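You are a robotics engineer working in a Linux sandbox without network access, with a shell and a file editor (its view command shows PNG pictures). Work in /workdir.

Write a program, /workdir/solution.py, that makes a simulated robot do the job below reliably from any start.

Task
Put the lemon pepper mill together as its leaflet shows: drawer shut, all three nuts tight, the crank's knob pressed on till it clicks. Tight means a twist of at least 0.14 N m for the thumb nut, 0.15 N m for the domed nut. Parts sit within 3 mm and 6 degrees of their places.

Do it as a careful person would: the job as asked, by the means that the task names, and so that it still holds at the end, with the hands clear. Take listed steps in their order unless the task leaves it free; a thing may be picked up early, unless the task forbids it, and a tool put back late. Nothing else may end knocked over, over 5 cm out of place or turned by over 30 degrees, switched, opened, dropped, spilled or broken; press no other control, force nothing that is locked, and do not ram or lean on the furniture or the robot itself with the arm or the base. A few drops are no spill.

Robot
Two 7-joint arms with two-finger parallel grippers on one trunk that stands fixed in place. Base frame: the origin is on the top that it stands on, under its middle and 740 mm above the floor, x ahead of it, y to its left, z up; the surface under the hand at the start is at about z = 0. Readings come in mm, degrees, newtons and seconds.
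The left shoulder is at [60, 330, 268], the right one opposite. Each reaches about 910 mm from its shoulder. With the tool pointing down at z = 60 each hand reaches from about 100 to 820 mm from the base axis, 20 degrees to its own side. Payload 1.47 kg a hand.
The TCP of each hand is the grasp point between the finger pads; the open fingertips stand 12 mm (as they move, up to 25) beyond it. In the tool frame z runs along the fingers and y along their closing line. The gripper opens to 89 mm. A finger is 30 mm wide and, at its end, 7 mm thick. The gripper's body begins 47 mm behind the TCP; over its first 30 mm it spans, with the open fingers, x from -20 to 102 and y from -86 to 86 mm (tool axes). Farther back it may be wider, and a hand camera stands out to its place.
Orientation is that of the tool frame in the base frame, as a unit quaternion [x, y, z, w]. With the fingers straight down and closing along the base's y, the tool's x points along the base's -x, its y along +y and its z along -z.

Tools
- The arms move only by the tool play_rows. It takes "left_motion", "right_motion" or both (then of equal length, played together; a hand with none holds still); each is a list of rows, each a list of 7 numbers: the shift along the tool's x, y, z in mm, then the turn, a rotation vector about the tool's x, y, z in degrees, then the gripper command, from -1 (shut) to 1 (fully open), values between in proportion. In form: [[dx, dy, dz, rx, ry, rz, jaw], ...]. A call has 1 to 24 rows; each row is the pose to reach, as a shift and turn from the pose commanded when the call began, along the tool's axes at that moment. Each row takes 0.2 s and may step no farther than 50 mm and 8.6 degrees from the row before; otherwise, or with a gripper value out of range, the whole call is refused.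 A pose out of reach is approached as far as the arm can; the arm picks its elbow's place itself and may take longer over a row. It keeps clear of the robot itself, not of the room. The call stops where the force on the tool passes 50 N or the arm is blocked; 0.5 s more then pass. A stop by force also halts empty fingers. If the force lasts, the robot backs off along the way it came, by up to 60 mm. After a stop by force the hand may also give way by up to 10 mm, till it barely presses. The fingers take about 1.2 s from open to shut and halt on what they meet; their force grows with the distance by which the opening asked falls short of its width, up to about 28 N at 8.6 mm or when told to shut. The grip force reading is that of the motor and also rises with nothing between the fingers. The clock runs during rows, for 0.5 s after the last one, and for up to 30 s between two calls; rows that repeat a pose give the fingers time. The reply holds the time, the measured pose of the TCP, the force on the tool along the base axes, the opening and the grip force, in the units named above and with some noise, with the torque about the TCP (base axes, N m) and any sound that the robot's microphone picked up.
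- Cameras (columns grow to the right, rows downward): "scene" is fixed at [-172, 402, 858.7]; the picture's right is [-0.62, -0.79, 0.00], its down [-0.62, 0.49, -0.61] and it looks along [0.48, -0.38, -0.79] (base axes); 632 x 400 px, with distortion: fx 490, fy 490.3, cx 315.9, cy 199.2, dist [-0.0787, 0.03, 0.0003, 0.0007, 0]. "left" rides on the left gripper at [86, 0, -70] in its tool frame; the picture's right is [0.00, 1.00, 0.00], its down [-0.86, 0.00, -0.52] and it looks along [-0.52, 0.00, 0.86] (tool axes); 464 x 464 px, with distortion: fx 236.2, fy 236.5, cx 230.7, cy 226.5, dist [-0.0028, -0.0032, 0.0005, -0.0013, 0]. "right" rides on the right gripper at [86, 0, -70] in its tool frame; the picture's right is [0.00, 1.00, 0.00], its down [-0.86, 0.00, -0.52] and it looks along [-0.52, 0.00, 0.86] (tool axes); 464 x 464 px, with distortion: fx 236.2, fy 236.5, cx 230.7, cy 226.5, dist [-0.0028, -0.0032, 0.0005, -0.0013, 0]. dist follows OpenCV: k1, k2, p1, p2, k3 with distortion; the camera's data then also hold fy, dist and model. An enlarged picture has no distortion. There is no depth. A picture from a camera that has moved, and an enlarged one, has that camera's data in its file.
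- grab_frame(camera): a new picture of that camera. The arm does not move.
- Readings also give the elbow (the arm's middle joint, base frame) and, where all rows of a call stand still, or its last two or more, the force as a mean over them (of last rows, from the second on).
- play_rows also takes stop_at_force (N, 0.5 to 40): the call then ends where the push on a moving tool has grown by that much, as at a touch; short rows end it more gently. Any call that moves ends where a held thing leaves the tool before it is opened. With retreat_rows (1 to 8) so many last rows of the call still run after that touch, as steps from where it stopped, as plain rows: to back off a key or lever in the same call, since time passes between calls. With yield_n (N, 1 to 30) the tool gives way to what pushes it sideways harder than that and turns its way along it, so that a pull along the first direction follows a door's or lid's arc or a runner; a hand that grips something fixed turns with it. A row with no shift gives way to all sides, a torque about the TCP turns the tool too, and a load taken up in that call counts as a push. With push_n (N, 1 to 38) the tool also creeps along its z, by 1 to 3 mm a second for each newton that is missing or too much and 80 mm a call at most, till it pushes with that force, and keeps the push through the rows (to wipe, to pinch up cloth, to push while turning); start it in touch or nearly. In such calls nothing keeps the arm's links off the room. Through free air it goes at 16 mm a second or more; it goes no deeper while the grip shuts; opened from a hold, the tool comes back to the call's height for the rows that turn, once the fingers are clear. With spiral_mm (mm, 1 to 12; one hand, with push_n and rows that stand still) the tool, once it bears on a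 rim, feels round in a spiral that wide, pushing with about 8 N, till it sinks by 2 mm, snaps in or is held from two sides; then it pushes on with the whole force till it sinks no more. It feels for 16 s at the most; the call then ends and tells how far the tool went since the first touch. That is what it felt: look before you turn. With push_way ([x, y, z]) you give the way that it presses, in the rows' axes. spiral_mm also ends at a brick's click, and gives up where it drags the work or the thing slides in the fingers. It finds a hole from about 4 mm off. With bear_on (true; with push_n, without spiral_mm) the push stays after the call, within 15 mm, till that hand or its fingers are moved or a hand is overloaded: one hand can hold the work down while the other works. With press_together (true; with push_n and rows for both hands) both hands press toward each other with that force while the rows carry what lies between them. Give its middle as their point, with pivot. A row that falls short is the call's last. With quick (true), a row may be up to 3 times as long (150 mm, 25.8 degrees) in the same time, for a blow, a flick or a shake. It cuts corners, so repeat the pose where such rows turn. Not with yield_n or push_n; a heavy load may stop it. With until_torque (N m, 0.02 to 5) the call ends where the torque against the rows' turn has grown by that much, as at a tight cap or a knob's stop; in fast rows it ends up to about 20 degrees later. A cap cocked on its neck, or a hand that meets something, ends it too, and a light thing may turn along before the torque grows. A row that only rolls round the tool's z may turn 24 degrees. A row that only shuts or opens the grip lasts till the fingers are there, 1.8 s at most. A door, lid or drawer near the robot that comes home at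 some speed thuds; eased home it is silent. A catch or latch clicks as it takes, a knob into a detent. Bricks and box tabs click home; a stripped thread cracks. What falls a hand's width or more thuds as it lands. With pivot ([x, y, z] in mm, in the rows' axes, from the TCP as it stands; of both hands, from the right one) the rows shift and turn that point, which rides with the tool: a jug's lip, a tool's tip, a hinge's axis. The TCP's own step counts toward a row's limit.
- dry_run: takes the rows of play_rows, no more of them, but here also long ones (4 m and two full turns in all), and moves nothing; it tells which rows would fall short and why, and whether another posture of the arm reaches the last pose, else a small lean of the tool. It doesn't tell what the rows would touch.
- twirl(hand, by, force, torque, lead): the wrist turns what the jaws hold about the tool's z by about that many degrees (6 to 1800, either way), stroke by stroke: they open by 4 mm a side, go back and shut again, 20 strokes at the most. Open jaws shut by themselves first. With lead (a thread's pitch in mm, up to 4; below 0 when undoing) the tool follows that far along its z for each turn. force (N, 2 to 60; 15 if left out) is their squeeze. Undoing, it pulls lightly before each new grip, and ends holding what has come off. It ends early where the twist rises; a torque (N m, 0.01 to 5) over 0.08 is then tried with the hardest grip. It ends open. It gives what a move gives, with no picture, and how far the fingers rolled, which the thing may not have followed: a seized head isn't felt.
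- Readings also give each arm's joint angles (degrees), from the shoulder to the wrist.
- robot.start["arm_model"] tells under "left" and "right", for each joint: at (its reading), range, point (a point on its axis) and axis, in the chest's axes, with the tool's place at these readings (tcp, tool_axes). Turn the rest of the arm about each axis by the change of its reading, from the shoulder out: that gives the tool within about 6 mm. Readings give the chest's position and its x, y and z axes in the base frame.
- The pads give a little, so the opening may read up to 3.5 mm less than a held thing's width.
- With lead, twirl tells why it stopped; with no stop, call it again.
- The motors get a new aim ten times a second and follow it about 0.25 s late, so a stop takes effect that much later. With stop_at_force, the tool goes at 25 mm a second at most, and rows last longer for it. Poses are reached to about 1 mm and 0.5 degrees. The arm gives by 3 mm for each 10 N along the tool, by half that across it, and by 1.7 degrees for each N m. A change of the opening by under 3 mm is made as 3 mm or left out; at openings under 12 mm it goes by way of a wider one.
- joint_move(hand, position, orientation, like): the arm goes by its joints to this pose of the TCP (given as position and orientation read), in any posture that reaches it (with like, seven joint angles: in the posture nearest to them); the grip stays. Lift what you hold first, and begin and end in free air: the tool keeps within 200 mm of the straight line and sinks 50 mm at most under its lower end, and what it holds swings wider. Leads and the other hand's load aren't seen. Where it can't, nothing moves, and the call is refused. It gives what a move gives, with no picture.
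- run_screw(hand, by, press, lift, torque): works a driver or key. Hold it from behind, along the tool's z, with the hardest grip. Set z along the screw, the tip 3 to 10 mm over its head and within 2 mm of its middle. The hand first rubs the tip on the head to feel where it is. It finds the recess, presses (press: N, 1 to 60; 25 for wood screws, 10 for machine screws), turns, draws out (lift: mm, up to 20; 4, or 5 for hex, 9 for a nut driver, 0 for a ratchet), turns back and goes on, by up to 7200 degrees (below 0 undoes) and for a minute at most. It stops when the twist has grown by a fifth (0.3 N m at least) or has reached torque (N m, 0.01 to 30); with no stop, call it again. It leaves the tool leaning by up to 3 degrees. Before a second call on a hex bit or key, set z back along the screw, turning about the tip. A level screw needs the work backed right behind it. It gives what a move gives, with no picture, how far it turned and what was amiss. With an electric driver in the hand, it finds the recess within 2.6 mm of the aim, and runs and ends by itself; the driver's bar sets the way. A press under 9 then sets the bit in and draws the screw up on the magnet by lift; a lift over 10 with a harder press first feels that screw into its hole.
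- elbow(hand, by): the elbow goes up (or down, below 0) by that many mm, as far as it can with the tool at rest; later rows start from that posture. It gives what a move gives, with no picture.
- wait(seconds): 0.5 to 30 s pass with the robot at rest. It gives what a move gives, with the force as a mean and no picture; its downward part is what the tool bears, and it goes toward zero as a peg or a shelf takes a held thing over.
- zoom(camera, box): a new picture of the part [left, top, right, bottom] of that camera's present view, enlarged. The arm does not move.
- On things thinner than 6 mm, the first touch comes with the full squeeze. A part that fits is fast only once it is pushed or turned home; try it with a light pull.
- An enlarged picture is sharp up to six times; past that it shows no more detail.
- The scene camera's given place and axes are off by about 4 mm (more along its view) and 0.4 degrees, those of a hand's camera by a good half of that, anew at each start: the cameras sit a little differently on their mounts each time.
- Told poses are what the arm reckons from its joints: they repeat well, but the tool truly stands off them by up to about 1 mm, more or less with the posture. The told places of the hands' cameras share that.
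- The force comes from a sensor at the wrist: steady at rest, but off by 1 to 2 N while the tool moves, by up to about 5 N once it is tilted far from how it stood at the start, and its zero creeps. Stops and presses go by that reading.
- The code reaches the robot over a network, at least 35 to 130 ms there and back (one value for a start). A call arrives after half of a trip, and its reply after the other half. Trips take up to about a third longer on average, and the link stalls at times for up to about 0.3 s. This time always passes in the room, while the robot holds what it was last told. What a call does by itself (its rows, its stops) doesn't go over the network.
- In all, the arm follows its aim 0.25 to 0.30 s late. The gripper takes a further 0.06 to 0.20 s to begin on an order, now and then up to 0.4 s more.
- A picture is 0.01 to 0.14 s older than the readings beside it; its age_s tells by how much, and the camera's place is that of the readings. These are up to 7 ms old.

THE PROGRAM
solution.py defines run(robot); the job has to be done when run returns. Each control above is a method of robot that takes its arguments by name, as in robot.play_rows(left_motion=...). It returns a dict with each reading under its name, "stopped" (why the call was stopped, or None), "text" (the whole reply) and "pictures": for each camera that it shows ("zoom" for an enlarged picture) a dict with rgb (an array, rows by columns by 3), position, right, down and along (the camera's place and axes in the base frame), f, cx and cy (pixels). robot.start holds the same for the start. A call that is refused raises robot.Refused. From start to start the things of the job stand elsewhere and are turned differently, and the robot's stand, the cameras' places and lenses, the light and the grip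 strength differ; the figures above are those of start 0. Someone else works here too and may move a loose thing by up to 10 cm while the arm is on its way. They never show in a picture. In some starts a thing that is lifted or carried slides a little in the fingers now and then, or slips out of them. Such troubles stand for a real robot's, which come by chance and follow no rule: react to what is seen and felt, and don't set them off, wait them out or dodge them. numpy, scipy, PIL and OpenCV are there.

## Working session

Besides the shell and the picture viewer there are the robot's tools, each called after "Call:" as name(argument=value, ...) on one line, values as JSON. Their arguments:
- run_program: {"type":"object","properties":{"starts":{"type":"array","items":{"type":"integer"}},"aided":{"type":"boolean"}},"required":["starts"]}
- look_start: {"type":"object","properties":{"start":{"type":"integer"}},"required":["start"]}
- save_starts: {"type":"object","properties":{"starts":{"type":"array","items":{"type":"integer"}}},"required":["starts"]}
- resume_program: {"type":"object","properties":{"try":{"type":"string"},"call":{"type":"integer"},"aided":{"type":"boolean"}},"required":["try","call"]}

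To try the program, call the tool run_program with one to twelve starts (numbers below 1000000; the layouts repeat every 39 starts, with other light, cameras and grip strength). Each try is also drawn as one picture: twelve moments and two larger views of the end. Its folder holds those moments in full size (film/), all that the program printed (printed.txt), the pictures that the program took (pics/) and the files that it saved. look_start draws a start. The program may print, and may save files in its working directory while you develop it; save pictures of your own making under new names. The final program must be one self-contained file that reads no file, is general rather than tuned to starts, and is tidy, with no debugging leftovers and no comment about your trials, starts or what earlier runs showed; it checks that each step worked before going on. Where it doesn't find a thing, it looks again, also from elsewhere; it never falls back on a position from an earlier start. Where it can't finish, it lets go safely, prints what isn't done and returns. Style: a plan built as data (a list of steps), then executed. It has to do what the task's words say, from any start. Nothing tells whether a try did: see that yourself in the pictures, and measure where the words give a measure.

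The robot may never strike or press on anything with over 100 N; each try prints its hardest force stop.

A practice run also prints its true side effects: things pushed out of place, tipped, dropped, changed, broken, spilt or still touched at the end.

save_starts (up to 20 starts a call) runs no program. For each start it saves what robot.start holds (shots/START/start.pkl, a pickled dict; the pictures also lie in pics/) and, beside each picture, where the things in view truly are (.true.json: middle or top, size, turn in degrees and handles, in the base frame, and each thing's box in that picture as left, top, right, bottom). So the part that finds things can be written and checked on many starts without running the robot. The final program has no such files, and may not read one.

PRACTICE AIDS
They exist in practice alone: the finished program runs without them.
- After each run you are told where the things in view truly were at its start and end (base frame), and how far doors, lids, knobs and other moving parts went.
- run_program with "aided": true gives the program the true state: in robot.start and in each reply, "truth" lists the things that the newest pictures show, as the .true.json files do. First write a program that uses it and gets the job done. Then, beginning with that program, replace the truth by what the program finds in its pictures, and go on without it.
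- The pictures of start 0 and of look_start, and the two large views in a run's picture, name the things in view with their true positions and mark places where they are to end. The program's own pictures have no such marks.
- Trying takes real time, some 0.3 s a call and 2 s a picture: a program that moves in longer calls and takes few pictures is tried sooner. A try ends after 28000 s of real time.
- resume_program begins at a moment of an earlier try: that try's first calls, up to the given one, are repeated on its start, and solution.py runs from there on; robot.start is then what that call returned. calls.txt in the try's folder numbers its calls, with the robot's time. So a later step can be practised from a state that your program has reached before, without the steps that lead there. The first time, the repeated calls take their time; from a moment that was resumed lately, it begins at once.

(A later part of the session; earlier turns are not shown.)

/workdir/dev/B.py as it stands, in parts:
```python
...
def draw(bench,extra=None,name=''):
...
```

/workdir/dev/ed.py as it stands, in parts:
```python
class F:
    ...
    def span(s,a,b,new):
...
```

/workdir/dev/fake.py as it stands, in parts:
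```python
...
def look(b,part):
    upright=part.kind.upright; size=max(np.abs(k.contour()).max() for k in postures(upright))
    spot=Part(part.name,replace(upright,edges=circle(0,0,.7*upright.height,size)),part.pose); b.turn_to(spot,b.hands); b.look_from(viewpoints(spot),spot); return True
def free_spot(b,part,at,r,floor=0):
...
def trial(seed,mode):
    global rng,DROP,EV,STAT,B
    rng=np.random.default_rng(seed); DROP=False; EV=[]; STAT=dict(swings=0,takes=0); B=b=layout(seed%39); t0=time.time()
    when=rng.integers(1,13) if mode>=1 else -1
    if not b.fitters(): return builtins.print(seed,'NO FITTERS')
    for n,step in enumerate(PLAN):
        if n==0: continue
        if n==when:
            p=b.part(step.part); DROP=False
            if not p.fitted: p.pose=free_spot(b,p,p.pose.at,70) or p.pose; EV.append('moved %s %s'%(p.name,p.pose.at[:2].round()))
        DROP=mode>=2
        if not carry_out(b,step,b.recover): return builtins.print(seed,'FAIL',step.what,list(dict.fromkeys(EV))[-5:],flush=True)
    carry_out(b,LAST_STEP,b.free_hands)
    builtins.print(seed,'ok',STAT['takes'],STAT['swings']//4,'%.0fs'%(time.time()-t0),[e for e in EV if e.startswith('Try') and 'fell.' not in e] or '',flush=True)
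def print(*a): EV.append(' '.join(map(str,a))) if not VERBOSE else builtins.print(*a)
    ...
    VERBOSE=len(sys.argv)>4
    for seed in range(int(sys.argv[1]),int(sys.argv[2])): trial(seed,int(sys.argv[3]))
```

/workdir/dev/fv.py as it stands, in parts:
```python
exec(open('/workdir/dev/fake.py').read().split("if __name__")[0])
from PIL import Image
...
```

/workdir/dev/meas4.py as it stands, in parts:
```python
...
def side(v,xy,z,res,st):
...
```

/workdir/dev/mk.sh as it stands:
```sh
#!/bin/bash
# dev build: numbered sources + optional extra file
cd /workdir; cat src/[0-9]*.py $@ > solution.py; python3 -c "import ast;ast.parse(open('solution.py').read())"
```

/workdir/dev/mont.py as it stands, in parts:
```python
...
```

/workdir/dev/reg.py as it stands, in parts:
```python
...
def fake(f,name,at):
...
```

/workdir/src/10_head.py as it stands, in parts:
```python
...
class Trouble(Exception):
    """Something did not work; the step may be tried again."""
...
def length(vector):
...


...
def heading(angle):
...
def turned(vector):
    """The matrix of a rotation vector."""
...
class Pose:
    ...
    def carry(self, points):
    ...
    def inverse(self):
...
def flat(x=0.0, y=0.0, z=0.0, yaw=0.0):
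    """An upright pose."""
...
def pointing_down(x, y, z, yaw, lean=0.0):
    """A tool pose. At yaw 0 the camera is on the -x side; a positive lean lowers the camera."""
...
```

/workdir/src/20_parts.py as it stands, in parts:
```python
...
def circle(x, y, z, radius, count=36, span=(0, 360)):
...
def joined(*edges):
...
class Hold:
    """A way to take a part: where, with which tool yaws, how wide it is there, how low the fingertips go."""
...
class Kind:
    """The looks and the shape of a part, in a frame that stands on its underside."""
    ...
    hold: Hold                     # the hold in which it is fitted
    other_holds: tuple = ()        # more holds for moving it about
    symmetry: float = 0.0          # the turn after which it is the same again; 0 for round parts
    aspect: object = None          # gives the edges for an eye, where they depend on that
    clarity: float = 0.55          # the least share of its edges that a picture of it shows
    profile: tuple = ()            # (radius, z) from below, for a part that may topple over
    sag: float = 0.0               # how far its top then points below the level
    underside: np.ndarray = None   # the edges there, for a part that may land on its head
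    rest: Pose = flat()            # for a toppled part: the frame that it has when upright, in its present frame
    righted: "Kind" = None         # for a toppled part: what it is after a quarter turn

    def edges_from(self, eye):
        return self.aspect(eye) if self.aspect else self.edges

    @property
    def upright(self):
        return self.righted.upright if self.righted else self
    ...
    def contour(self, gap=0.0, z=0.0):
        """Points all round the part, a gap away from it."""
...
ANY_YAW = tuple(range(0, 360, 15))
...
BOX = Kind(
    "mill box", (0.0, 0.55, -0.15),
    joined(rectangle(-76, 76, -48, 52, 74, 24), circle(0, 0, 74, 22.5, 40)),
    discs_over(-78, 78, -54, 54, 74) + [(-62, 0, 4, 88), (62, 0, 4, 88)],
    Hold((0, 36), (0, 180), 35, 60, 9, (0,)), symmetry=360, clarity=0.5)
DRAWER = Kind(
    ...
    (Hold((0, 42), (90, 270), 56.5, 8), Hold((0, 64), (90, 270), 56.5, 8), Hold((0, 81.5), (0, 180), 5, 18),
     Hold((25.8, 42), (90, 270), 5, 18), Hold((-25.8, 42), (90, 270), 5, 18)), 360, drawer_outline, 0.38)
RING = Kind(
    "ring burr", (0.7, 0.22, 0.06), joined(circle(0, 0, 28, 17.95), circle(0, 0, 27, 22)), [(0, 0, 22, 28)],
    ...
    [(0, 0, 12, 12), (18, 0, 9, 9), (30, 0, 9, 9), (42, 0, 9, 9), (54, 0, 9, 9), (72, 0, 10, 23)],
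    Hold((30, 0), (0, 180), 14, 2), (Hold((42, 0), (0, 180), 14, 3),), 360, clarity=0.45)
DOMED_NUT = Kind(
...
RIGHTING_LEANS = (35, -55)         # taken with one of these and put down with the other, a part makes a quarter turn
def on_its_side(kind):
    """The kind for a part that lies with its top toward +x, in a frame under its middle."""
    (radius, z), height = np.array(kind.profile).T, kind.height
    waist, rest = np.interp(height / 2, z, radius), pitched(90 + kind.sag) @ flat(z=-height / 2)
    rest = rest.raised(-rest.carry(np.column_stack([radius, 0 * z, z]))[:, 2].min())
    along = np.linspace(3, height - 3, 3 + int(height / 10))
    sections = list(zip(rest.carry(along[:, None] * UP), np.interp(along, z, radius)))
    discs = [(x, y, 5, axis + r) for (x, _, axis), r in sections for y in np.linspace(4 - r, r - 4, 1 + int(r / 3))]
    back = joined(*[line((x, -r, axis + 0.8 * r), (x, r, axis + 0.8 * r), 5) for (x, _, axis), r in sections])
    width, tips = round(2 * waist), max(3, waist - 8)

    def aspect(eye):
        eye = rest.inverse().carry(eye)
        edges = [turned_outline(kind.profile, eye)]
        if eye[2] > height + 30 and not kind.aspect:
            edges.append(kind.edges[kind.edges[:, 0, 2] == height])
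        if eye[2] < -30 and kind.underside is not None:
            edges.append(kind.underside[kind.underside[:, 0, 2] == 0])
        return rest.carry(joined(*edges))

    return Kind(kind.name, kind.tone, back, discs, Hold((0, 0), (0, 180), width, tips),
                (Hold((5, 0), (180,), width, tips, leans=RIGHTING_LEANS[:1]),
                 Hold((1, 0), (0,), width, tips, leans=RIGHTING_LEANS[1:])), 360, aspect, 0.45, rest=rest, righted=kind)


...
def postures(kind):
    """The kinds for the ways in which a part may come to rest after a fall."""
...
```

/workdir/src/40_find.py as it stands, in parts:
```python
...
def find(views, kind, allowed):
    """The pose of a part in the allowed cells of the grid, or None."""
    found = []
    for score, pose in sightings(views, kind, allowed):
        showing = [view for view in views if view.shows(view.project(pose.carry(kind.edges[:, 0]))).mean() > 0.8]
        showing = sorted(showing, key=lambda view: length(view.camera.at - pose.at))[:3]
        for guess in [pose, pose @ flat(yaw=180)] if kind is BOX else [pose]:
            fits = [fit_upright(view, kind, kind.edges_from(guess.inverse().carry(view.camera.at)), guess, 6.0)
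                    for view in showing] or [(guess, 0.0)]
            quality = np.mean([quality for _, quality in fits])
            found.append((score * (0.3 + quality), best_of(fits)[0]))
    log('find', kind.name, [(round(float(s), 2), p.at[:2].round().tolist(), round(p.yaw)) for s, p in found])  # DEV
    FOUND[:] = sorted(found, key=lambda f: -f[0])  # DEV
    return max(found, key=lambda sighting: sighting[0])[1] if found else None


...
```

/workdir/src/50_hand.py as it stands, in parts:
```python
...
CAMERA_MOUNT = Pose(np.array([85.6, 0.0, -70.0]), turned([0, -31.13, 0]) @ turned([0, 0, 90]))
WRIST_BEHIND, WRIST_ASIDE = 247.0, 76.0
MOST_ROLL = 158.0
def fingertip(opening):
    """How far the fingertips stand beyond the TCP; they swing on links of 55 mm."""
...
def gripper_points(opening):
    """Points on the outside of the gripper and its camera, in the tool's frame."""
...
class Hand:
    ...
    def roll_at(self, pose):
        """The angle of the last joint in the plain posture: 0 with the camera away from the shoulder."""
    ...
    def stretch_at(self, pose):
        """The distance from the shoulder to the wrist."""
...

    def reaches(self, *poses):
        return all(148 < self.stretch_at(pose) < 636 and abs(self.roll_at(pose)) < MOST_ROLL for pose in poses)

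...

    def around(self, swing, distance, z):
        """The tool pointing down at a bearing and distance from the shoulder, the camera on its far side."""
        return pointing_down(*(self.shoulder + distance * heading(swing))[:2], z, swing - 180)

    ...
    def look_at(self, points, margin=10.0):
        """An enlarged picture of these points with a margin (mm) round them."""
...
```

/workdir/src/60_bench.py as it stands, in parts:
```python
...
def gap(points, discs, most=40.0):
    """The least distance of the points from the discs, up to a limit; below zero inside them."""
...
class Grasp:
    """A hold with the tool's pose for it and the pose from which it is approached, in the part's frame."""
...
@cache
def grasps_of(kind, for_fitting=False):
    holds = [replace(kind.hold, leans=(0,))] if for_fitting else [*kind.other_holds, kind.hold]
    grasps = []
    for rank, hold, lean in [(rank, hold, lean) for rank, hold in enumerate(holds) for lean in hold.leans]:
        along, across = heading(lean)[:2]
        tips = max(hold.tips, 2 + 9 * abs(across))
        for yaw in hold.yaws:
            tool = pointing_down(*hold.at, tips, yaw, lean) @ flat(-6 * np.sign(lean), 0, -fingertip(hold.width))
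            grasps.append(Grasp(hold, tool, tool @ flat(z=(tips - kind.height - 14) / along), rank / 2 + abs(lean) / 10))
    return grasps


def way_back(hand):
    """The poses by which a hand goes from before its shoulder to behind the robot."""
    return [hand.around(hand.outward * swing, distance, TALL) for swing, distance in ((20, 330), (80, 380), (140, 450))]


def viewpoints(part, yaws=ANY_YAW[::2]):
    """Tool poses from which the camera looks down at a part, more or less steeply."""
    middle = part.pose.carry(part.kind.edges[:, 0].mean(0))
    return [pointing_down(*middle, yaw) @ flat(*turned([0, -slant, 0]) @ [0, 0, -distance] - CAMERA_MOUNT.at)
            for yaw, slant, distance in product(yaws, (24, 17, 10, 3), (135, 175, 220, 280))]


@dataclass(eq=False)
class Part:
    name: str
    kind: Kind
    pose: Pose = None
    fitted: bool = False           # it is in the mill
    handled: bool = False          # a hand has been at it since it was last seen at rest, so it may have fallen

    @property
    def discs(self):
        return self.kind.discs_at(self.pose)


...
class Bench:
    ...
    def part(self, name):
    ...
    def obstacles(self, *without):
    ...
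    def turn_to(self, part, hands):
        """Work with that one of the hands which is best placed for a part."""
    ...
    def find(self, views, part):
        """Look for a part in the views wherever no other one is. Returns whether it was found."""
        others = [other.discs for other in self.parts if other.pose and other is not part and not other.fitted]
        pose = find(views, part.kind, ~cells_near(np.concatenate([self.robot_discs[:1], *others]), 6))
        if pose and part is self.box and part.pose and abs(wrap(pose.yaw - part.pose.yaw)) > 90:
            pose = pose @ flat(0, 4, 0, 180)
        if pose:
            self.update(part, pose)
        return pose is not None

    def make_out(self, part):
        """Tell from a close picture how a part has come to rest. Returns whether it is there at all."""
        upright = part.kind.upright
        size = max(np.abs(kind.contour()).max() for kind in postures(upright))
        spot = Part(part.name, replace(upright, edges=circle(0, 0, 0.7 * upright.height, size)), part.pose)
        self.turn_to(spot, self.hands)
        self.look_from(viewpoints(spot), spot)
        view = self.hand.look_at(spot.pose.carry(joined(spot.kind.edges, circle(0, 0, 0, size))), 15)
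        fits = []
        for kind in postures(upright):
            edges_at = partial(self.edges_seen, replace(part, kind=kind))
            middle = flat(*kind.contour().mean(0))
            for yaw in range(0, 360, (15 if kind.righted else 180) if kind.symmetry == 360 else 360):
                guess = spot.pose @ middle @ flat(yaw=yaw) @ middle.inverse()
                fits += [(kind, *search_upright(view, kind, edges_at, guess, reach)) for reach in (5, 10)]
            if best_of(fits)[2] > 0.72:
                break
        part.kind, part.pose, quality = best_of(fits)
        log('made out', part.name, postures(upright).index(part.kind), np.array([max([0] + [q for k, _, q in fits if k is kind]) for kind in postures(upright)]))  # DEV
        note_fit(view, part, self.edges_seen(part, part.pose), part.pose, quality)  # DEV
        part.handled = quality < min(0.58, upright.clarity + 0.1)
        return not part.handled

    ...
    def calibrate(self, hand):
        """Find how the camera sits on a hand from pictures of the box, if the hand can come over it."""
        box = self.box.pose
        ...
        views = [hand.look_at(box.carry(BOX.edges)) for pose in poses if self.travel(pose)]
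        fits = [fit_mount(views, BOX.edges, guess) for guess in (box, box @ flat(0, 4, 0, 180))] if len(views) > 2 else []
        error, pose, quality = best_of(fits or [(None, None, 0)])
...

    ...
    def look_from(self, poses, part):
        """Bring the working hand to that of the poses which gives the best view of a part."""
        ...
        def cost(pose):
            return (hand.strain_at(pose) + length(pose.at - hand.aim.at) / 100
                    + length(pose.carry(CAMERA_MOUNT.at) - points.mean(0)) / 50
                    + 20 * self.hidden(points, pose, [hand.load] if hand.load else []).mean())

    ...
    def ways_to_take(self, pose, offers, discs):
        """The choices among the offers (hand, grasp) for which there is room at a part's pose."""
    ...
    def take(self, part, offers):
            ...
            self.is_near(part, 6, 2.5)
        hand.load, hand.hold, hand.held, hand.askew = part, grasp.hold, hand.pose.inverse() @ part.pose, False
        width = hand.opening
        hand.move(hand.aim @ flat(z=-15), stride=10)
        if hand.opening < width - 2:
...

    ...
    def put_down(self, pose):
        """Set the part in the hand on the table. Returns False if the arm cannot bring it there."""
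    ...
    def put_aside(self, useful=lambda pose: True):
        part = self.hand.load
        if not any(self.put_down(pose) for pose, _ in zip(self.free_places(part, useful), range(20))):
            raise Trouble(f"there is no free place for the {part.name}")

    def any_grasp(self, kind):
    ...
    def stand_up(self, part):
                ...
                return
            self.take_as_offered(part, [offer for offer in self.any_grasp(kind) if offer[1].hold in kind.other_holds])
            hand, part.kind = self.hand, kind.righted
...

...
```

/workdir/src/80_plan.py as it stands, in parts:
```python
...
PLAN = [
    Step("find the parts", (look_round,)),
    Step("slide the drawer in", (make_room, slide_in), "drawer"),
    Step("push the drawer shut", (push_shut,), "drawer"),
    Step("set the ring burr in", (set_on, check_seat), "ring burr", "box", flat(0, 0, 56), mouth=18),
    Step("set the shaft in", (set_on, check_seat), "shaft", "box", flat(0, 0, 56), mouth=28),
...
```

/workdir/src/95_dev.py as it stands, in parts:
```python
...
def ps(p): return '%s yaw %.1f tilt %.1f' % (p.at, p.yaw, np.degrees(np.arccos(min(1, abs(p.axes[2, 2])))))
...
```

View /workdir/dev/m.png

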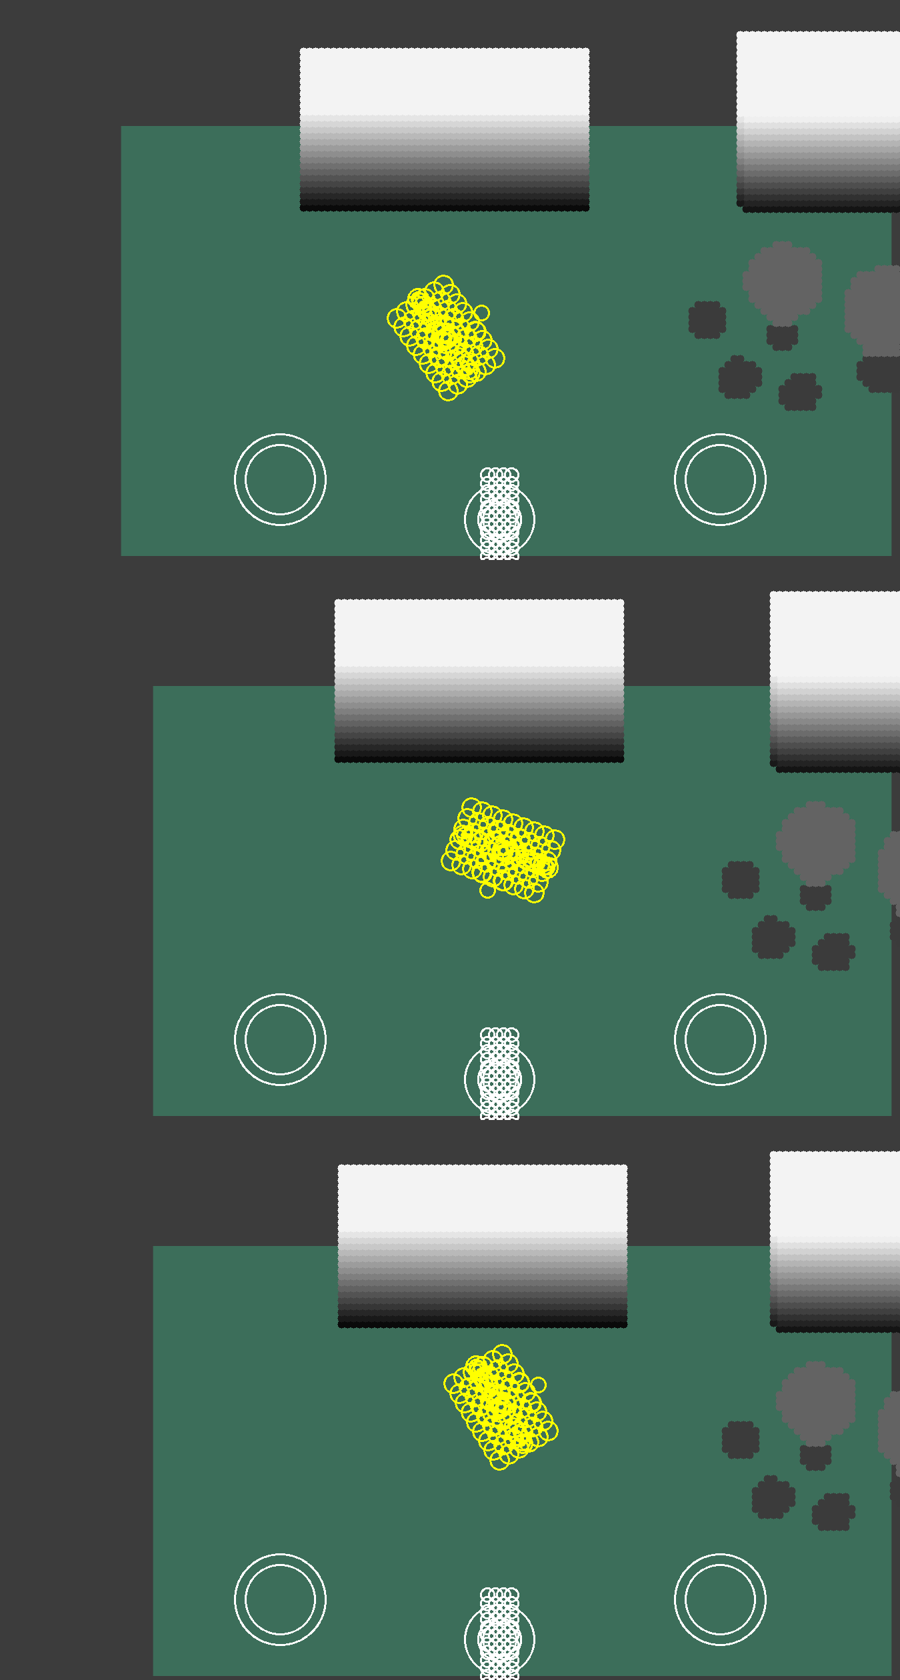

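```bash
cd /workdir && grep -H "made out drawer" -B1 -A1 runs/04[89]*/trace.txt runs/05*/trace.txt | grep -B2 "dyaw -\?179" | cut -c1-120; python3 dev/L.py 2 700 runs/052_start20/v023_make_out.pkl
```

```text
runs/048_start4/trace.txt-PIC v042_make_out
runs/048_start4/trace.txt:## made out drawer 0 [0.85]
runs/048_start4/trace.txt-## fit drawer [ 36.63 215.71   0.  ] yaw 114.6 tilt 0.0 q 0.85 n 137 moved [0. 0. 0.] 0.0 TRUE
--
runs/052_start20/trace.txt-PIC v023_make_out
runs/052_start20/trace.txt:## made out drawer 0 [0.62]
runs/052_start20/trace.txt-## fit drawer [221.39 435.2    0.  ] yaw 74.2 tilt 0.0 q 0.62 n 182 moved [0. 0. 0.] 0.0 TRUE
```

View /workdir/dev/m.png

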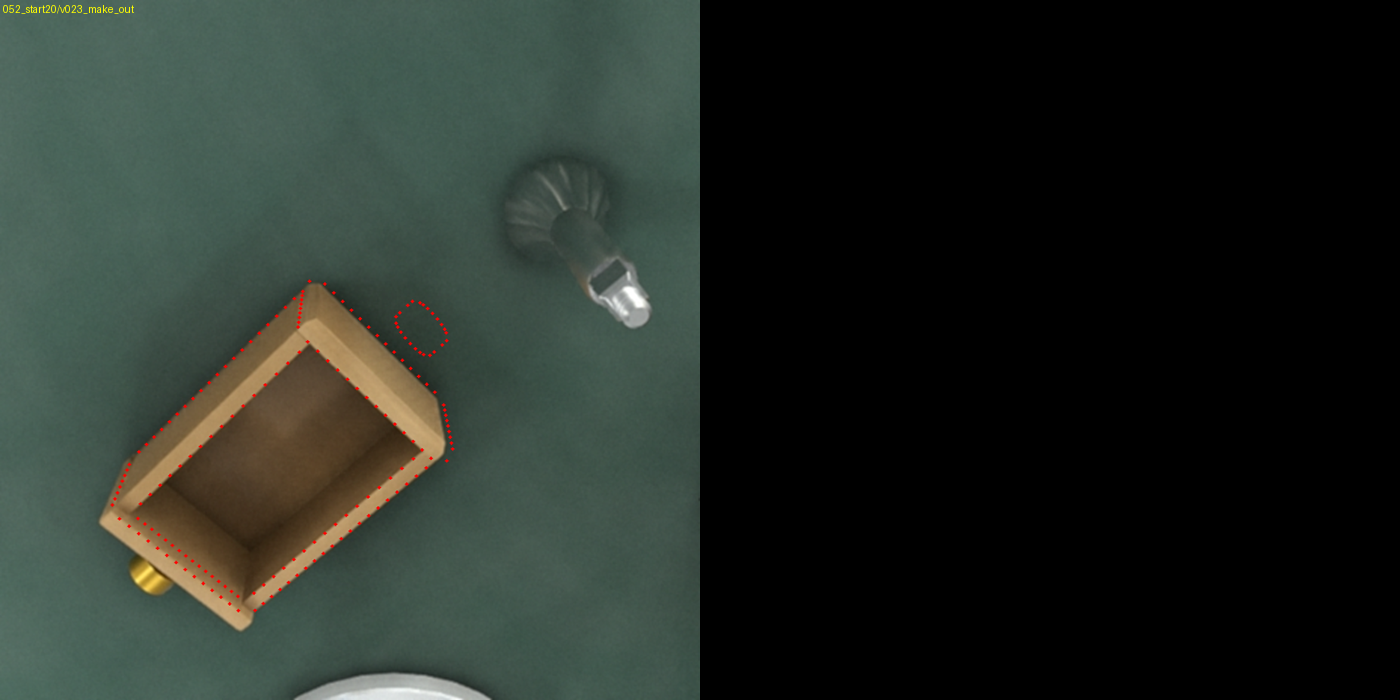

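```bash
cd /workdir && cp -r src old/src_0030 && cat > /tmp/e1.py <<'EOF'
import sys
sys.path.insert(0,'dev'); from ed import F
with F('20') as f:
    f.rep('''    rest: Pose = flat()  ''','''    middle: tuple = (0, 0)         # the point about which it looks much the same after half a turn
    rest: Pose = flat()  ''')
    f.rep('''    @property
    def upright(self):''','''    def twisted(self, yaw):
        """A turn about the part's middle."""
        return flat(*self.middle, 0, yaw) @ flat(*self.middle).inverse()

    @property
    def upright(self):''')
    f.rep('''symmetry=360, clarity=0.5)''','''symmetry=360, clarity=0.5, middle=(0, 2))''')
    f.rep('''Hold((-25.8, 42), (90, 270), 5, 18)), 360, drawer_outline, 0.38)''','''Hold((-25.8, 42), (90, 270), 5, 18)),
    360, drawer_outline, 0.38, middle=(0, 39.3))''')
    f.rep('''360, clarity=0.45)''','''360, clarity=0.45, middle=(36, 0))''')
    f.rep('''    return Kind(kind.name, kind.tone, back, discs, Hold((0, 0), (0, 180), width, tips),
                (Hold((5, 0), (180,), width, tips, leans=RIGHTING_LEANS[:1]),
                 Hold((1, 0), (0,), width, tips, leans=RIGHTING_LEANS[1:])), 360, aspect, 0.45, rest=rest, righted=kind)
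''','''    holds = (Hold((5, 0), (180,), width, tips, leans=RIGHTING_LEANS[:1]),
             Hold((1, 0), (0,), width, tips, leans=RIGHTING_LEANS[1:]))
    by_its_ends = (Hold((0, 0), (90, 270), height, tips),) if height < 60 else ()
    return Kind(kind.name, kind.tone, back, discs, Hold((0, 0), (0, 180), width, tips), holds + by_its_ends,
                360, aspect, 0.45, rest=rest, righted=kind)
''')
with F('40') as f:
    f.rep('''[pose, pose @ flat(yaw=180)] if kind is BOX''','''[pose, pose @ BOX.twisted(180)] if kind is BOX''')
with F('50') as f:
    f.span('''    def reaches(self, *poses):''','''    def around(''','''    def crowding_at(self, pose):
        """How much nearer than it should the arm comes to the camera post at the origin, or to the other shoulder."""
        arm = self.shoulder + np.arange(17)[:, None] / 16 * (pose.carry([0, 0, -WRIST_BEHIND]) - self.shoulder)
        return max(110 - np.hypot(arm[:, 0], arm[:, 1]).min(), 170 - length(arm[-1, :2] - arm[0, :2] * [1, -1]))

    def reaches(self, *poses):
        return all(148 < self.stretch_at(pose) < 636 and abs(self.roll_at(pose)) < MOST_ROLL and self.crowding_at(pose) < 30
                   for pose in poses)

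    def strain_at(self, pose):
        """A cost for coming near to the limits of the arm."""
        stretch, out = self.stretch_at(pose), length((pose.at - self.shoulder)[:2])
        beyond = max(0, stretch - 600, 180 - stretch, (240 - out) / 3, self.crowding_at(pose))
        return (self.roll_at(pose) / 120) ** 2 + beyond / 10

''')
with F('60') as f:
    f.span('''@cache
def grasps_of''','''def way_back''','''@cache
def grasps_of(kind, for_fitting=False):
    """All grasps of a part. Leaning fingers hold it with their lower half, or with the upper one beside a wall."""
    holds = [replace(kind.hold, leans=(0,))] if for_fitting else [*kind.other_holds, kind.hold]
    grasps = []
    for rank, hold, lean in [(rank, hold, lean) for rank, hold in enumerate(holds) for lean in hold.leans]:
        along, across = heading(lean)[:2]
        for yaw, aside in product(hold.yaws, (-6, 6) if abs(lean) == 15 else (-6,)):
            tips = max(hold.tips, 2 + (15 + aside) * abs(across))
            tool = pointing_down(*hold.at, tips, yaw, lean) @ flat(aside * np.sign(lean), 0, -fingertip(hold.width))
            cost = rank / 2 + abs(lean) / 10 + max(0, aside)
            grasps.append(Grasp(hold, tool, tool @ flat(z=(tips - kind.height - 14) / along), cost))
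    return grasps


''')
    f.span('''def viewpoints(''','''@dataclass(eq=False)
class Part''','''def viewpoints(part, yaws=ANY_YAW[::2], leans=(0,)):
    """Tool poses from which the camera looks down at a part, more or less steeply."""
    middle = part.pose.carry(part.kind.edges[:, 0].mean(0))
    return [pointing_down(*middle, yaw, lean) @ flat(*turned([0, -slant, 0]) @ [0, 0, -distance] - CAMERA_MOUNT.at)
            for yaw, lean, slant, distance in product(yaws, leans, (24, 17, 10, 3), (135, 175, 220, 280))]


''')
    f.rep('''pose = pose @ flat(0, 4, 0, 180)''','''pose = pose @ BOX.twisted(180)''')
    f.rep('''box @ flat(0, 4, 0, 180))''','''box @ BOX.twisted(180))''')
    f.rep('''        size = max(np.abs(kind.contour()).max() for kind in postures(upright))
        spot = Part(part.name, replace(upright, edges=circle(0, 0, 0.7 * upright.height, size)), part.pose)
        self.turn_to(spot, self.hands)
        self.look_from(viewpoints(spot), spot)
        view = self.hand.look_at(spot.pose.carry(joined(spot.kind.edges, circle(0, 0, 0, size))), 15)
''','''        size = max(np.abs(kind.contour()[:, :2] - upright.middle).max() for kind in postures(upright))
        spot = Part(part.name, replace(upright, edges=circle(*upright.middle, 0.7 * upright.height, size)), part.pose)
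        self.turn_to(spot, self.hands)
        self.look_from(viewpoints(spot, leans=(0, 25)), spot)
        view = self.hand.look_at(spot.pose.carry(joined(spot.kind.edges, circle(*upright.middle, 0, size))), 15)
''')
    f.rep('''            middle = flat(*kind.contour().mean(0))
''','')
    f.rep('''guess = spot.pose @ middle @ flat(yaw=yaw) @ middle.inverse()''','''guess = spot.pose @ kind.twisted(yaw)''')
    f.rep('''return (hand.strain_at(pose) + length(pose.at - hand.aim.at) / 100
''','''return (hand.strain_at(pose) + length(pose.at - hand.aim.at) / 100 + abs(pose.dip) / 5
''')
    f.rep('''if offer[1].hold in kind.other_holds])''','''if offer[1].hold.leans[0] in RIGHTING_LEANS])''')
    f.rep('''        hand.load, hand.hold, hand.held, hand.askew = part, grasp.hold, hand.pose.inverse() @ part.pose, False
''','''        hand.load, hand.hold, hand.held, hand.askew = part, grasp.hold, hand.pose.inverse() @ part.pose, False
        part.taken_from = part.pose
''')
    f.rep('''    fitted: bool = False           # it is in the mill
''','''    taken_from: Pose = None
    fitted: bool = False           # it is in the mill
''')
    f.rep('''range(20))):
            raise Trouble(f"there is no free place''','''range(20))):
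            self.put_down(part.taken_from)
            raise Trouble(f"there is no free place''')
EOF
python3 /tmp/e1.py && dev/mk.sh && python3 - <<'EOF'
import re
s=open('/workdir/dev/fake.py').read()
s=s.replace("size=max(np.abs(k.contour()).max() for k in postures(upright))","size=max(np.abs(k.contour()[:,:2]-upright.middle).max() for k in postures(upright))").replace("circle(0,0,.7*upright.height,size)","circle(*upright.middle,.7*upright.height,size)").replace("b.look_from(viewpoints(spot),spot)","b.look_from(viewpoints(spot,leans=(0,25)),spot)")
s=s.replace("for seed in range(int(sys.argv[1]),int(sys.argv[2])):","for seed in (eval(sys.argv[1]) if ',' in sys.argv[1] else range(int(sys.argv[1]),int(sys.argv[2]))):")
s=s.replace("return builtins.print(seed,'FAIL',step.what,list(dict.fromkeys(EV))[-5:],flush=True)","p=b.part(step.part); P=p.pose.carry(p.kind.contour()); return builtins.print(seed,'FAIL',p.name,postures(p.kind.upright).index(p.kind),'gaps box %.0f robot %.0f clutter %.0f'%tuple(gap(P,d,99) for d in (b.box.discs,b.robot_discs,b.clutter)),ps(b.box.pose.inverse()@p.pose),[e.split(': ')[-1] for e in list(dict.fromkeys(EV))[-2:]],flush=True)")
open('/workdir/dev/fake.py','w').write(s)
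EOF
export OMP_NUM_THREADS=1 OPENBLAS_NUM_THREADS=1
A=$(grep FAIL /tmp/f2.txt | cut -d' ' -f1 | head -28 | tr '\n' ','); B=$(grep FAIL /tmp/f2.txt | cut -d' ' -f1 | tail -n +29 | tr '\n' ','); cp /tmp/f2.txt /tmp/f2_old.txt
(python3 dev/fake.py 12,22,27,31,50,61,146,183 0 1 >/tmp/g0.txt 2>&1; python3 dev/fake.py $A 0 2 > /tmp/g1.txt 2>&1) & timeout 550 python3 dev/fake.py $B 0 2 > /tmp/g2.txt 2>&1; cat /tmp/g?.txt | cut -c1-250
```

```text
12 ok 14 3 3s 
22 ok 13 3 18s 
27 ok 14 3 10s 
31 ok 13 6 18s 
50 ok 13 3 4s 
61 FAIL domed nut 0 gaps box 12 robot 99 clutter 99 [ 4.62 80.36  0.  ] yaw 133.0 tilt 0.0 ['no hand can get at the domed nut.']
146 FAIL crank 0 gaps box 99 robot 99 clutter 21 [ 83.19 384.88   0.  ] yaw -49.8 tilt 0.0 ['moved crank [ 494. -337.]', 'no hand can get at the crank.']
183 ok 12 3 10s 
1 FAIL second thumb nut 1 gaps box 6 robot 99 clutter 99 [-23.97 -75.04   0.  ] yaw 26.0 tilt 0.0 ['fell.', 'no hand can get at the second thumb nut.']
3 FAIL collar 0 gaps box 3 robot 99 clutter 99 [23.35 73.68  0.  ] yaw -119.1 tilt 0.0 ['fell.', 'no hand can get at the collar.']
4 FAIL first thumb nut 2 gaps box 12 robot 99 clutter 56 [ 21.1 -79.8   0. ] yaw 99.2 tilt 0.0 ['fell.', 'no hand can get at the first thumb nut.']
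5 FAIL shaft 1 gaps box 38 robot 99 clutter 40 [ 32.67 109.34   0.  ] yaw -179.0 tilt 0.0 ['fell.', 'no hand can get at the shaft.']
10 FAIL domed nut 0 gaps box 7 robot 99 clutter 99 [-34.03 -76.07   0.  ] yaw -118.1 tilt 0.0 ['fell.', 'no hand can get at the domed nut.']
13 FAIL second thumb nut 1 gaps box 87 robot 94 clutter 99 [ 17.73 155.1    0.  ] yaw 152.6 tilt 0.0 ['the camera cannot be brought over the second thumb nut.', 'the left arm fell short of its pose.']
14 ok 17 10 5s 
15 FAIL shaft 1 gaps box 5 robot 99 clutter 58 [-105.74   27.17    0.  ] yaw -111.3 tilt 0.0 ['fell.', 'no hand can get at the shaft.']
19 ok 16 7 5s 
20 FAIL domed nut 1 gaps box 38 robot 99 clutter 99 [-60.05 108.1    0.  ] yaw 113.1 tilt 0.0 ['drop domed nut 1 [194. 199.]', 'the left arm fell short of its pose.']
21 ok 18 9 8s 
22 ok 17 7 21s 
24 FAIL second thumb nut 0 gaps box 16 robot 99 clutter 21 [-14.11  83.77   0.  ] yaw 108.3 tilt 0.0 ['fell.', 'no hand can get at the second thumb nut.']
57 FAIL first thumb nut 1 gaps box 8 robot 99 clutter 99 [25.18 75.23  0.  ] yaw 160.4 tilt 0.0 ['fell.', 'no hand can get at the first thumb nut.']
61 FAIL domed nut 0 gaps box 10 robot 99 clutter 99 [ 7.38 78.51  0.  ] yaw 133.0 tilt 0.0 ['fell.', 'no hand can get at the domed nut.']
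62 FAIL first thumb nut 0 gaps box 99 robot 27 clutter 19 [383.28  -6.68   0.  ] yaw 82.0 tilt 0.0 ['moved first thumb nut [ 157. -373.]', 'no hand can get at the first thumb nut.']
63 FAIL shaft 1 gaps box 4 robot 99 clutter 99 [-18.3  -84.67   0.  ] yaw 150.9 tilt 0.0 ['fell.', 'no hand can get at the shaft.']
69 FAIL shaft 0 gaps box 99 robot 99 clutter 72 [-302.    180.41    0.  ] yaw 85.6 tilt 0.0 ['fell.', 'the left arm fell short of its pose.']
70 ok 14 6 19s 
71 FAIL first thumb nut 0 gaps box 51 robot 99 clutter 72 [ 51.48 118.38   0.  ] yaw 142.2 tilt 0.0 ['fell.', 'no hand can get at the first thumb nut.']
72 FAIL domed nut 1 gaps box 32 robot 99 clutter 99 [-125.72  -29.04    0.  ] yaw -114.6 tilt 0.0 ['fell.', 'no hand can get at the domed nut.']
73 FAIL knob 1 gaps box 3 robot 99 clutter 99 [-103.65    3.55    0.  ] yaw -146.3 tilt 0.0 ['drop knob 1 [304.  26.]', 'no hand can get at the knob.']
77 FAIL second thumb nut 1 gaps box 4 robot 99 clutter 68 [-94.47  -2.33   0.  ] yaw 171.5 tilt 0.0 ['fell.', 'no hand can get at the second thumb nut.']
78 FAIL first thumb nut 1 gaps box 4 robot 99 clutter 99 [95.54 -2.09  0.  ] yaw 73.7 tilt 0.0 ['fell.', 'no hand can get at the first thumb nut.']
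82 ok 25 14 9s 
84 ok 20 9 6s 
85 FAIL ring burr 0 gaps box 15 robot 99 clutter 99 [28.48 93.24  0.  ] yaw 178.9 tilt 0.0 ['fell.', 'no hand can get at the ring burr.']
88 FAIL first thumb nut 0 gaps box 13 robot 99 clutter 99 [-4.66 80.3   0.  ] yaw -151.6 tilt 0.0 ['fell.', 'no hand can get at the first thumb nut.']
89 FAIL second thumb nut 1 gaps box 9 robot 99 clutter 55 [-100.51   18.44    0.  ] yaw 136.1 tilt 0.0 ['fell.', 'no hand can get at the second thumb nut.']
90 ok 19 5 5s 
91 ok 16 7 5s 
92 FAIL first thumb nut 1 gaps box 3 robot 99 clutter 99 [ 36.38 -70.57   0.  ] yaw -67.3 tilt 0.0 ['fell.', 'no hand can get at the first thumb nut.']
94 FAIL collar 0 gaps box 8 robot 99 clutter 99 [-33.49 -79.52   0.  ] yaw 47.1 tilt 0.0 ['fell.', 'no hand can get at the collar.']
98 FAIL knob 1 gaps box 11 robot 95 clutter 99 [-7.54 82.69  0.  ] yaw 166.1 tilt 0.0 ['fell.', 'no hand can get at the knob.']
100 FAIL domed nut 0 gaps box 10 robot 99 clutter 99 [ 6.86 77.62  0.  ] yaw 133.0 tilt 0.0 ['moved hopper [446. 445.]', 'no hand can get at the domed nut.']
105 FAIL collar 1 gaps box 6 robot 99 clutter 99 [-26.74  74.88   0.  ] yaw 68.5 tilt 0.0 ['fell.', 'no hand can get at the collar.']
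106 ok 23 8 6s 
107 FAIL shaft 1 gaps box 16 robot 99 clutter 99 [-18.97 -99.87   0.  ] yaw -164.8 tilt 0.0 ['fell.', 'no hand can get at the shaft.']
109 ok 21 16 23s 
115 ok 24 14 9s 
116 ok 25 17 6s 
```

```bash
cd /workdir && cat > dev/fw.py <<'EOF'
# why does a fake trial fail: fw.py mode seeds
import sys
args=sys.argv[1:]
exec(open('/workdir/dev/fake.py').read().split("if __name__")[0])
from PIL import Image
from collections import Counter
ims=[]
for s in args[1:]:
    trial(int(s),int(args[0])); b=B
    p=next(b.part(st.part) for st in PLAN[1:] if not b.part(st.part).fitted); D=b.obstacles(p)
    R=sorted([(gap((p.pose@g.tool).carry(gripper_points(g.hold.width+g.hold.spare)),D),i) for i,g in enumerate(grasps_of(p.kind))],reverse=True)
    builtins.print('  at',ps(p.pose),'box',ps(b.box.pose),'ways',len(b.ways_to_take(p.pose,b.any_grasp(p.kind),D)))
    for r,i in R[:3]:
        g=grasps_of(p.kind)[i]; t=p.pose@g.tool; P=gripper_points(g.hold.width+g.hold.spare); k=np.argmin([gap(t.carry(q[None]),D) for q in P])
        builtins.print('   room %.1f yaw %.0f lean %.0f cost %.1f'%(r,t.yaw,t.dip,g.cost),P[k].round(),[(h.side[0],round(h.stretch_at(t)),round(h.roll_at(t)),round(h.crowding_at(t))) for h in b.hands])
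    ims.append((s,draw(b)[1]))
EOF
export OMP_NUM_THREADS=1 OPENBLAS_NUM_THREADS=1; python3 dev/fw.py 2 88 71 85 4 > /tmp/a.txt & python3 dev/fw.py 2 72 10 98 62 89 > /tmp/b.txt; wait; cat /tmp/a.txt /tmp/b.txt | cut -c1-200
```

```text
88 FAIL first thumb nut 0 gaps box 13 robot 99 clutter 99 [-4.66 80.3   0.  ] yaw -151.6 tilt 0.0 ['fell.', 'no hand can get at the first thumb nut.']
  at [260.82 355.78   0.  ] yaw -88.6 tilt 0.0 box [334.49 323.48   0.  ] yaw 63.0 tilt 0.0 ways 0
   room 13.7 yaw -29 lean 15 cost 8.0 [-16.  19.  24.] [('r', 659, -72, 22), ('l', 73, -126, -225)]
   room 13.7 yaw -29 lean 15 cost 7.5 [-16.  19.  24.] [('r', 659, -72, 22), ('l', 73, -126, -225)]
   room 9.0 yaw -14 lean 15 cost 8.0 [-16. -26.  24.] [('r', 639, -87, 36), ('l', 62, -147, -225)]
72 FAIL domed nut 1 gaps box 32 robot 99 clutter 99 [-125.72  -29.04    0.  ] yaw -114.6 tilt 0.0 ['fell.', 'no hand can get at the domed nut.']
  at [265.98 341.09   0.  ] yaw -148.6 tilt 0.0 box [386.44 294.87   0.  ] yaw -34.0 tilt 0.0 ways 0
   room 24.2 yaw 121 lean -15 cost 8.5 [ 24. -51. -40.] [('r', 680, 136, -13), ('l', 107, 83, -225)]
   room 24.2 yaw -59 lean 15 cost 8.5 [-24.  51. -40.] [('r', 680, -44, -13), ('l', 107, -97, -225)]
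   room 18.0 yaw -59 lean 30 cost 4.0 [-16.  25.  24.] [('r', 725, -41, -7), ('l', 110, -80, -225)]Traceback (most recent call last):
  File "/workdir/dev/fw.py", line 9, in <module>
    trial(int(s),int(args[0])); b=B
    ~~~~~^^^^^^^^^^^^^^^^^^^^^
  File "<string>", line 97, in trial
  File "<string>", line 79, in layout
  File "<string>", line 6, in load_bench
TypeError: 'list' object is not callable
Traceback (most recent call last):
  File "/workdir/dev/fw.py", line 9, in <module>
    trial(int(s),int(args[0])); b=B
    ~~~~~^^^^^^^^^^^^^^^^^^^^^
  File "<string>", line 97, in trial
  File "<string>", line 79, in layout
  File "<string>", line 6, in load_bench
TypeError: 'list' object is not callable
```

```bash
cd /workdir && cat > /tmp/e1.py <<'EOF'
import sys
sys.path.insert(0,'dev'); from ed import F
with F('20') as f:
    f.rep('''    leans: tuple = (0, 15, 30, -15, -30)
''','''    leans: tuple = (0, 15, 30, -15, -30)
    slack: float = 6.0             # how much narrower the part may turn out to be
''')
    f.rep('''    by_its_ends = (Hold((0, 0), (90, 270), height, tips),) if height < 60 else ()
    return Kind(kind.name, kind.tone, back, discs, Hold((0, 0), (0, 180), width, tips), holds + by_its_ends,
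''','''    if height < 60:
        diagonal = round(np.hypot(width, height))
        holds += (Hold((0, 0), ANY_YAW, diagonal, tips, slack=diagonal - min(width, height) + 6),)
    return Kind(kind.name, kind.tone, back, discs, Hold((0, 0), (0, 180), width, tips), holds,
''')
with F('60') as f:
    f.span('''@cache
def grasps_of''','''def way_back''','''@cache
def grasps_of(kind, for_fitting=False):
    """All grasps of a part. Leaning fingers hold it with their lower half; beside a wall, an edge of them will do."""
    holds = [replace(kind.hold, leans=(0,))] if for_fitting else [*kind.other_holds, kind.hold]
    by_an_edge = {} if for_fitting else {0: (8, -8), 15: (6,), -15: (-6,)}
    grasps = []
    for rank, hold, lean in [(rank, hold, lean) for rank, hold in enumerate(holds) for lean in hold.leans]:
        (along, across, _), usual = heading(lean), -6 * np.sign(lean)
        for yaw, aside in product(hold.yaws, (usual, *by_an_edge.get(lean, ()))):
            tips = max(hold.tips, 2 + 15 * abs(across) + aside * across)
            tool = pointing_down(*hold.at, tips, yaw, lean) @ flat(aside, 0, -fingertip(hold.width))
            cost = rank / 2 + abs(lean) / 10 + hold.slack + 8 * (aside != usual)
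            grasps.append(Grasp(hold, tool, tool @ flat(z=(tips - kind.height - 14) / along), cost))
    return grasps


''')
    f.rep('''if not -6 < hand.opening - grasp.hold.width < 2''','''if not -grasp.hold.slack < hand.opening - grasp.hold.width < 2''')
    f.rep('''max(1, hand.hold.width - 7)''','''max(1, hand.hold.width - hand.hold.slack - 1)''')
with F('70') as f:
    f.rep('''[(*site.at[:2], 30, 160)]])
''','''[(*site.at[:2], 30, 160)]]) + [0, 0, 14, 0]
''')
EOF
python3 /tmp/e1.py && dev/mk.sh; sed -i 's/    R=sorted/    RR=sorted/; s/in R\[:3\]/in RR[:3]/' dev/fw.py
export OMP_NUM_THREADS=1 OPENBLAS_NUM_THREADS=1
timeout 570 python3 dev/fake.py 0 39 0 > /tmp/g1.txt 2>&1 & timeout 570 python3 dev/fake.py 200 250 2 > /tmp/g2.txt 2>&1; wait; cat /tmp/g1.txt | tr '\n' ';'; echo; grep -c ok /tmp/g2.txt; grep -v "ok.*s $" /tmp/g2.txt | cut -c1-250
```

```text
0 ok 12 5 5s ;1 ok 12 1 5s ;2 ok 13 4 5s ;3 ok 12 3 5s ;4 ok 12 4 8s ;5 ok 11 4 5s ;6 ok 14 3 9s ;7 ok 13 3 74s ;8 ok 14 2 8s ;9 ok 14 3 5s ['Trying to set the shaft in: the right arm fell short of its pose.'];10 ok 15 9 5s ;11 ok 13 3 4s ;12 FAIL collar 0 gaps box 99 robot 61 clutter 99 [ 299.36 -247.8     0.  ] yaw -139.0 tilt 0.0 ['the right arm fell short of its pose.'];13 ok 11 3 3s ;14 ok 10 4 3s ;15 ok 15 3 4s ;16 ok 12 3 3s ;17 ok 11 5 3s ;18 ok 13 4 3s ;19 ok 11 3 3s ;20 ok 13 3 108s ;21 ok 13 5 6s ;22 ok 13 3 5s ;23 ok 11 3 3s ;24 ok 14 7 33s ;25 ok 12 5 3s ;26 ok 11 4 4s ;27 ok 14 3 145s ;28 ok 15 4 4s ['Trying to set the ring burr in: the ring burr cannot be taken in the way that is needed.'];29 ok 10 5 3s ;30 ok 13 5 3s ;31 ok 13 6 39s ;32 ok 13 5 3s ;33 ok 15 7 16s ;34 ok 12 3 3s ;35 ok 13 6 4s ;36 ok 11 4 3s ;37 ok 11 4 3s ;38 ok 16 7 4s ;38 ok 23 15 8s ;39 FAIL second thumb nut 1 gaps box 14 robot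 99 clutter 99 [-107.85    6.77    0.  ] yaw 39.6 tilt 0.0 ['fell.', 'no hand can get at the second thumb nut.'];41 ok 16 6 8s ;44 FAIL first thumb nut 1 gaps box 6 robot 99 clutter 26 [99.35  7.6   0.  ] yaw -148.3 tilt 0.0 ['drop first thumb nut 1 [478.  61.]', 'no hand can get at the first thumb nut.'];45 ok 18 11 10s ;46 FAIL ring burr 1 gaps box 99 robot 99 clutter 99 [226.51  28.14   0.  ] yaw -28.0 tilt 0.0 ['the camera cannot be brought over the ring burr.', 'no hand can get at the ring burr.'];47 ok 22 9 13s ;49 ok 24 19 10s ;51 ok 28 15 15s ;52 FAIL crank 0 gaps box 5 robot 99 clutter 18 [-39.37 -76.07   0.  ] yaw 168.9 tilt 0.0 ['fell.', 'no hand can get at the crank.'];54 ok 29 19 13s ;
19
201 FAIL collar 0 gaps box 84 robot 99 clutter 99 [ 22.98 155.13   0.  ] yaw 169.3 tilt 0.0 ['the camera cannot be brought over the collar.', 'the left arm fell short of its pose.']
202 FAIL domed nut 1 gaps box 8 robot 99 clutter 99 [-51.84  77.71   0.  ] yaw -28.6 tilt 0.0 ['drop domed nut 1 [228. 421.]', 'no hand can get at the domed nut.']
203 FAIL crank 0 gaps box 3 robot 99 clutter 99 [-47.97 -75.15   0.  ] yaw 164.1 tilt 0.0 ['fell.', 'no hand can get at the crank.']
204 FAIL crank 0 gaps box 5 robot 99 clutter 99 [87.11 83.84  0.  ] yaw -79.9 tilt 0.0 ['fell.', 'no hand can get at the crank.']
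205 FAIL shaft 1 gaps box 8 robot 99 clutter 99 [25.36 80.58  0.  ] yaw -167.3 tilt 0.0 ['fell.', 'no hand can get at the shaft.']
206 FAIL crank 0 gaps box 9 robot 99 clutter 99 [26.06 76.69  0.  ] yaw 3.8 tilt 0.0 ['fell.', 'no hand can get at the crank.']
217 FAIL first thumb nut 1 gaps box 92 robot 99 clutter 99 [-123.89  143.2     0.  ] yaw 117.5 tilt 0.0 ['fell.', 'the first thumb nut cannot be taken in the way that is needed.']
219 FAIL ring burr 1 gaps box 99 robot 99 clutter 99 [ -70.31 -333.03    0.  ] yaw -142.9 tilt 0.0 ['the camera cannot be brought over the ring burr.', 'the left arm fell short of its pose.']
225 FAIL domed nut 0 gaps box 12 robot 99 clutter 99 [-23.47 -80.14   0.  ] yaw 113.9 tilt 0.0 ['fell.', 'no hand can get at the domed nut.']
```

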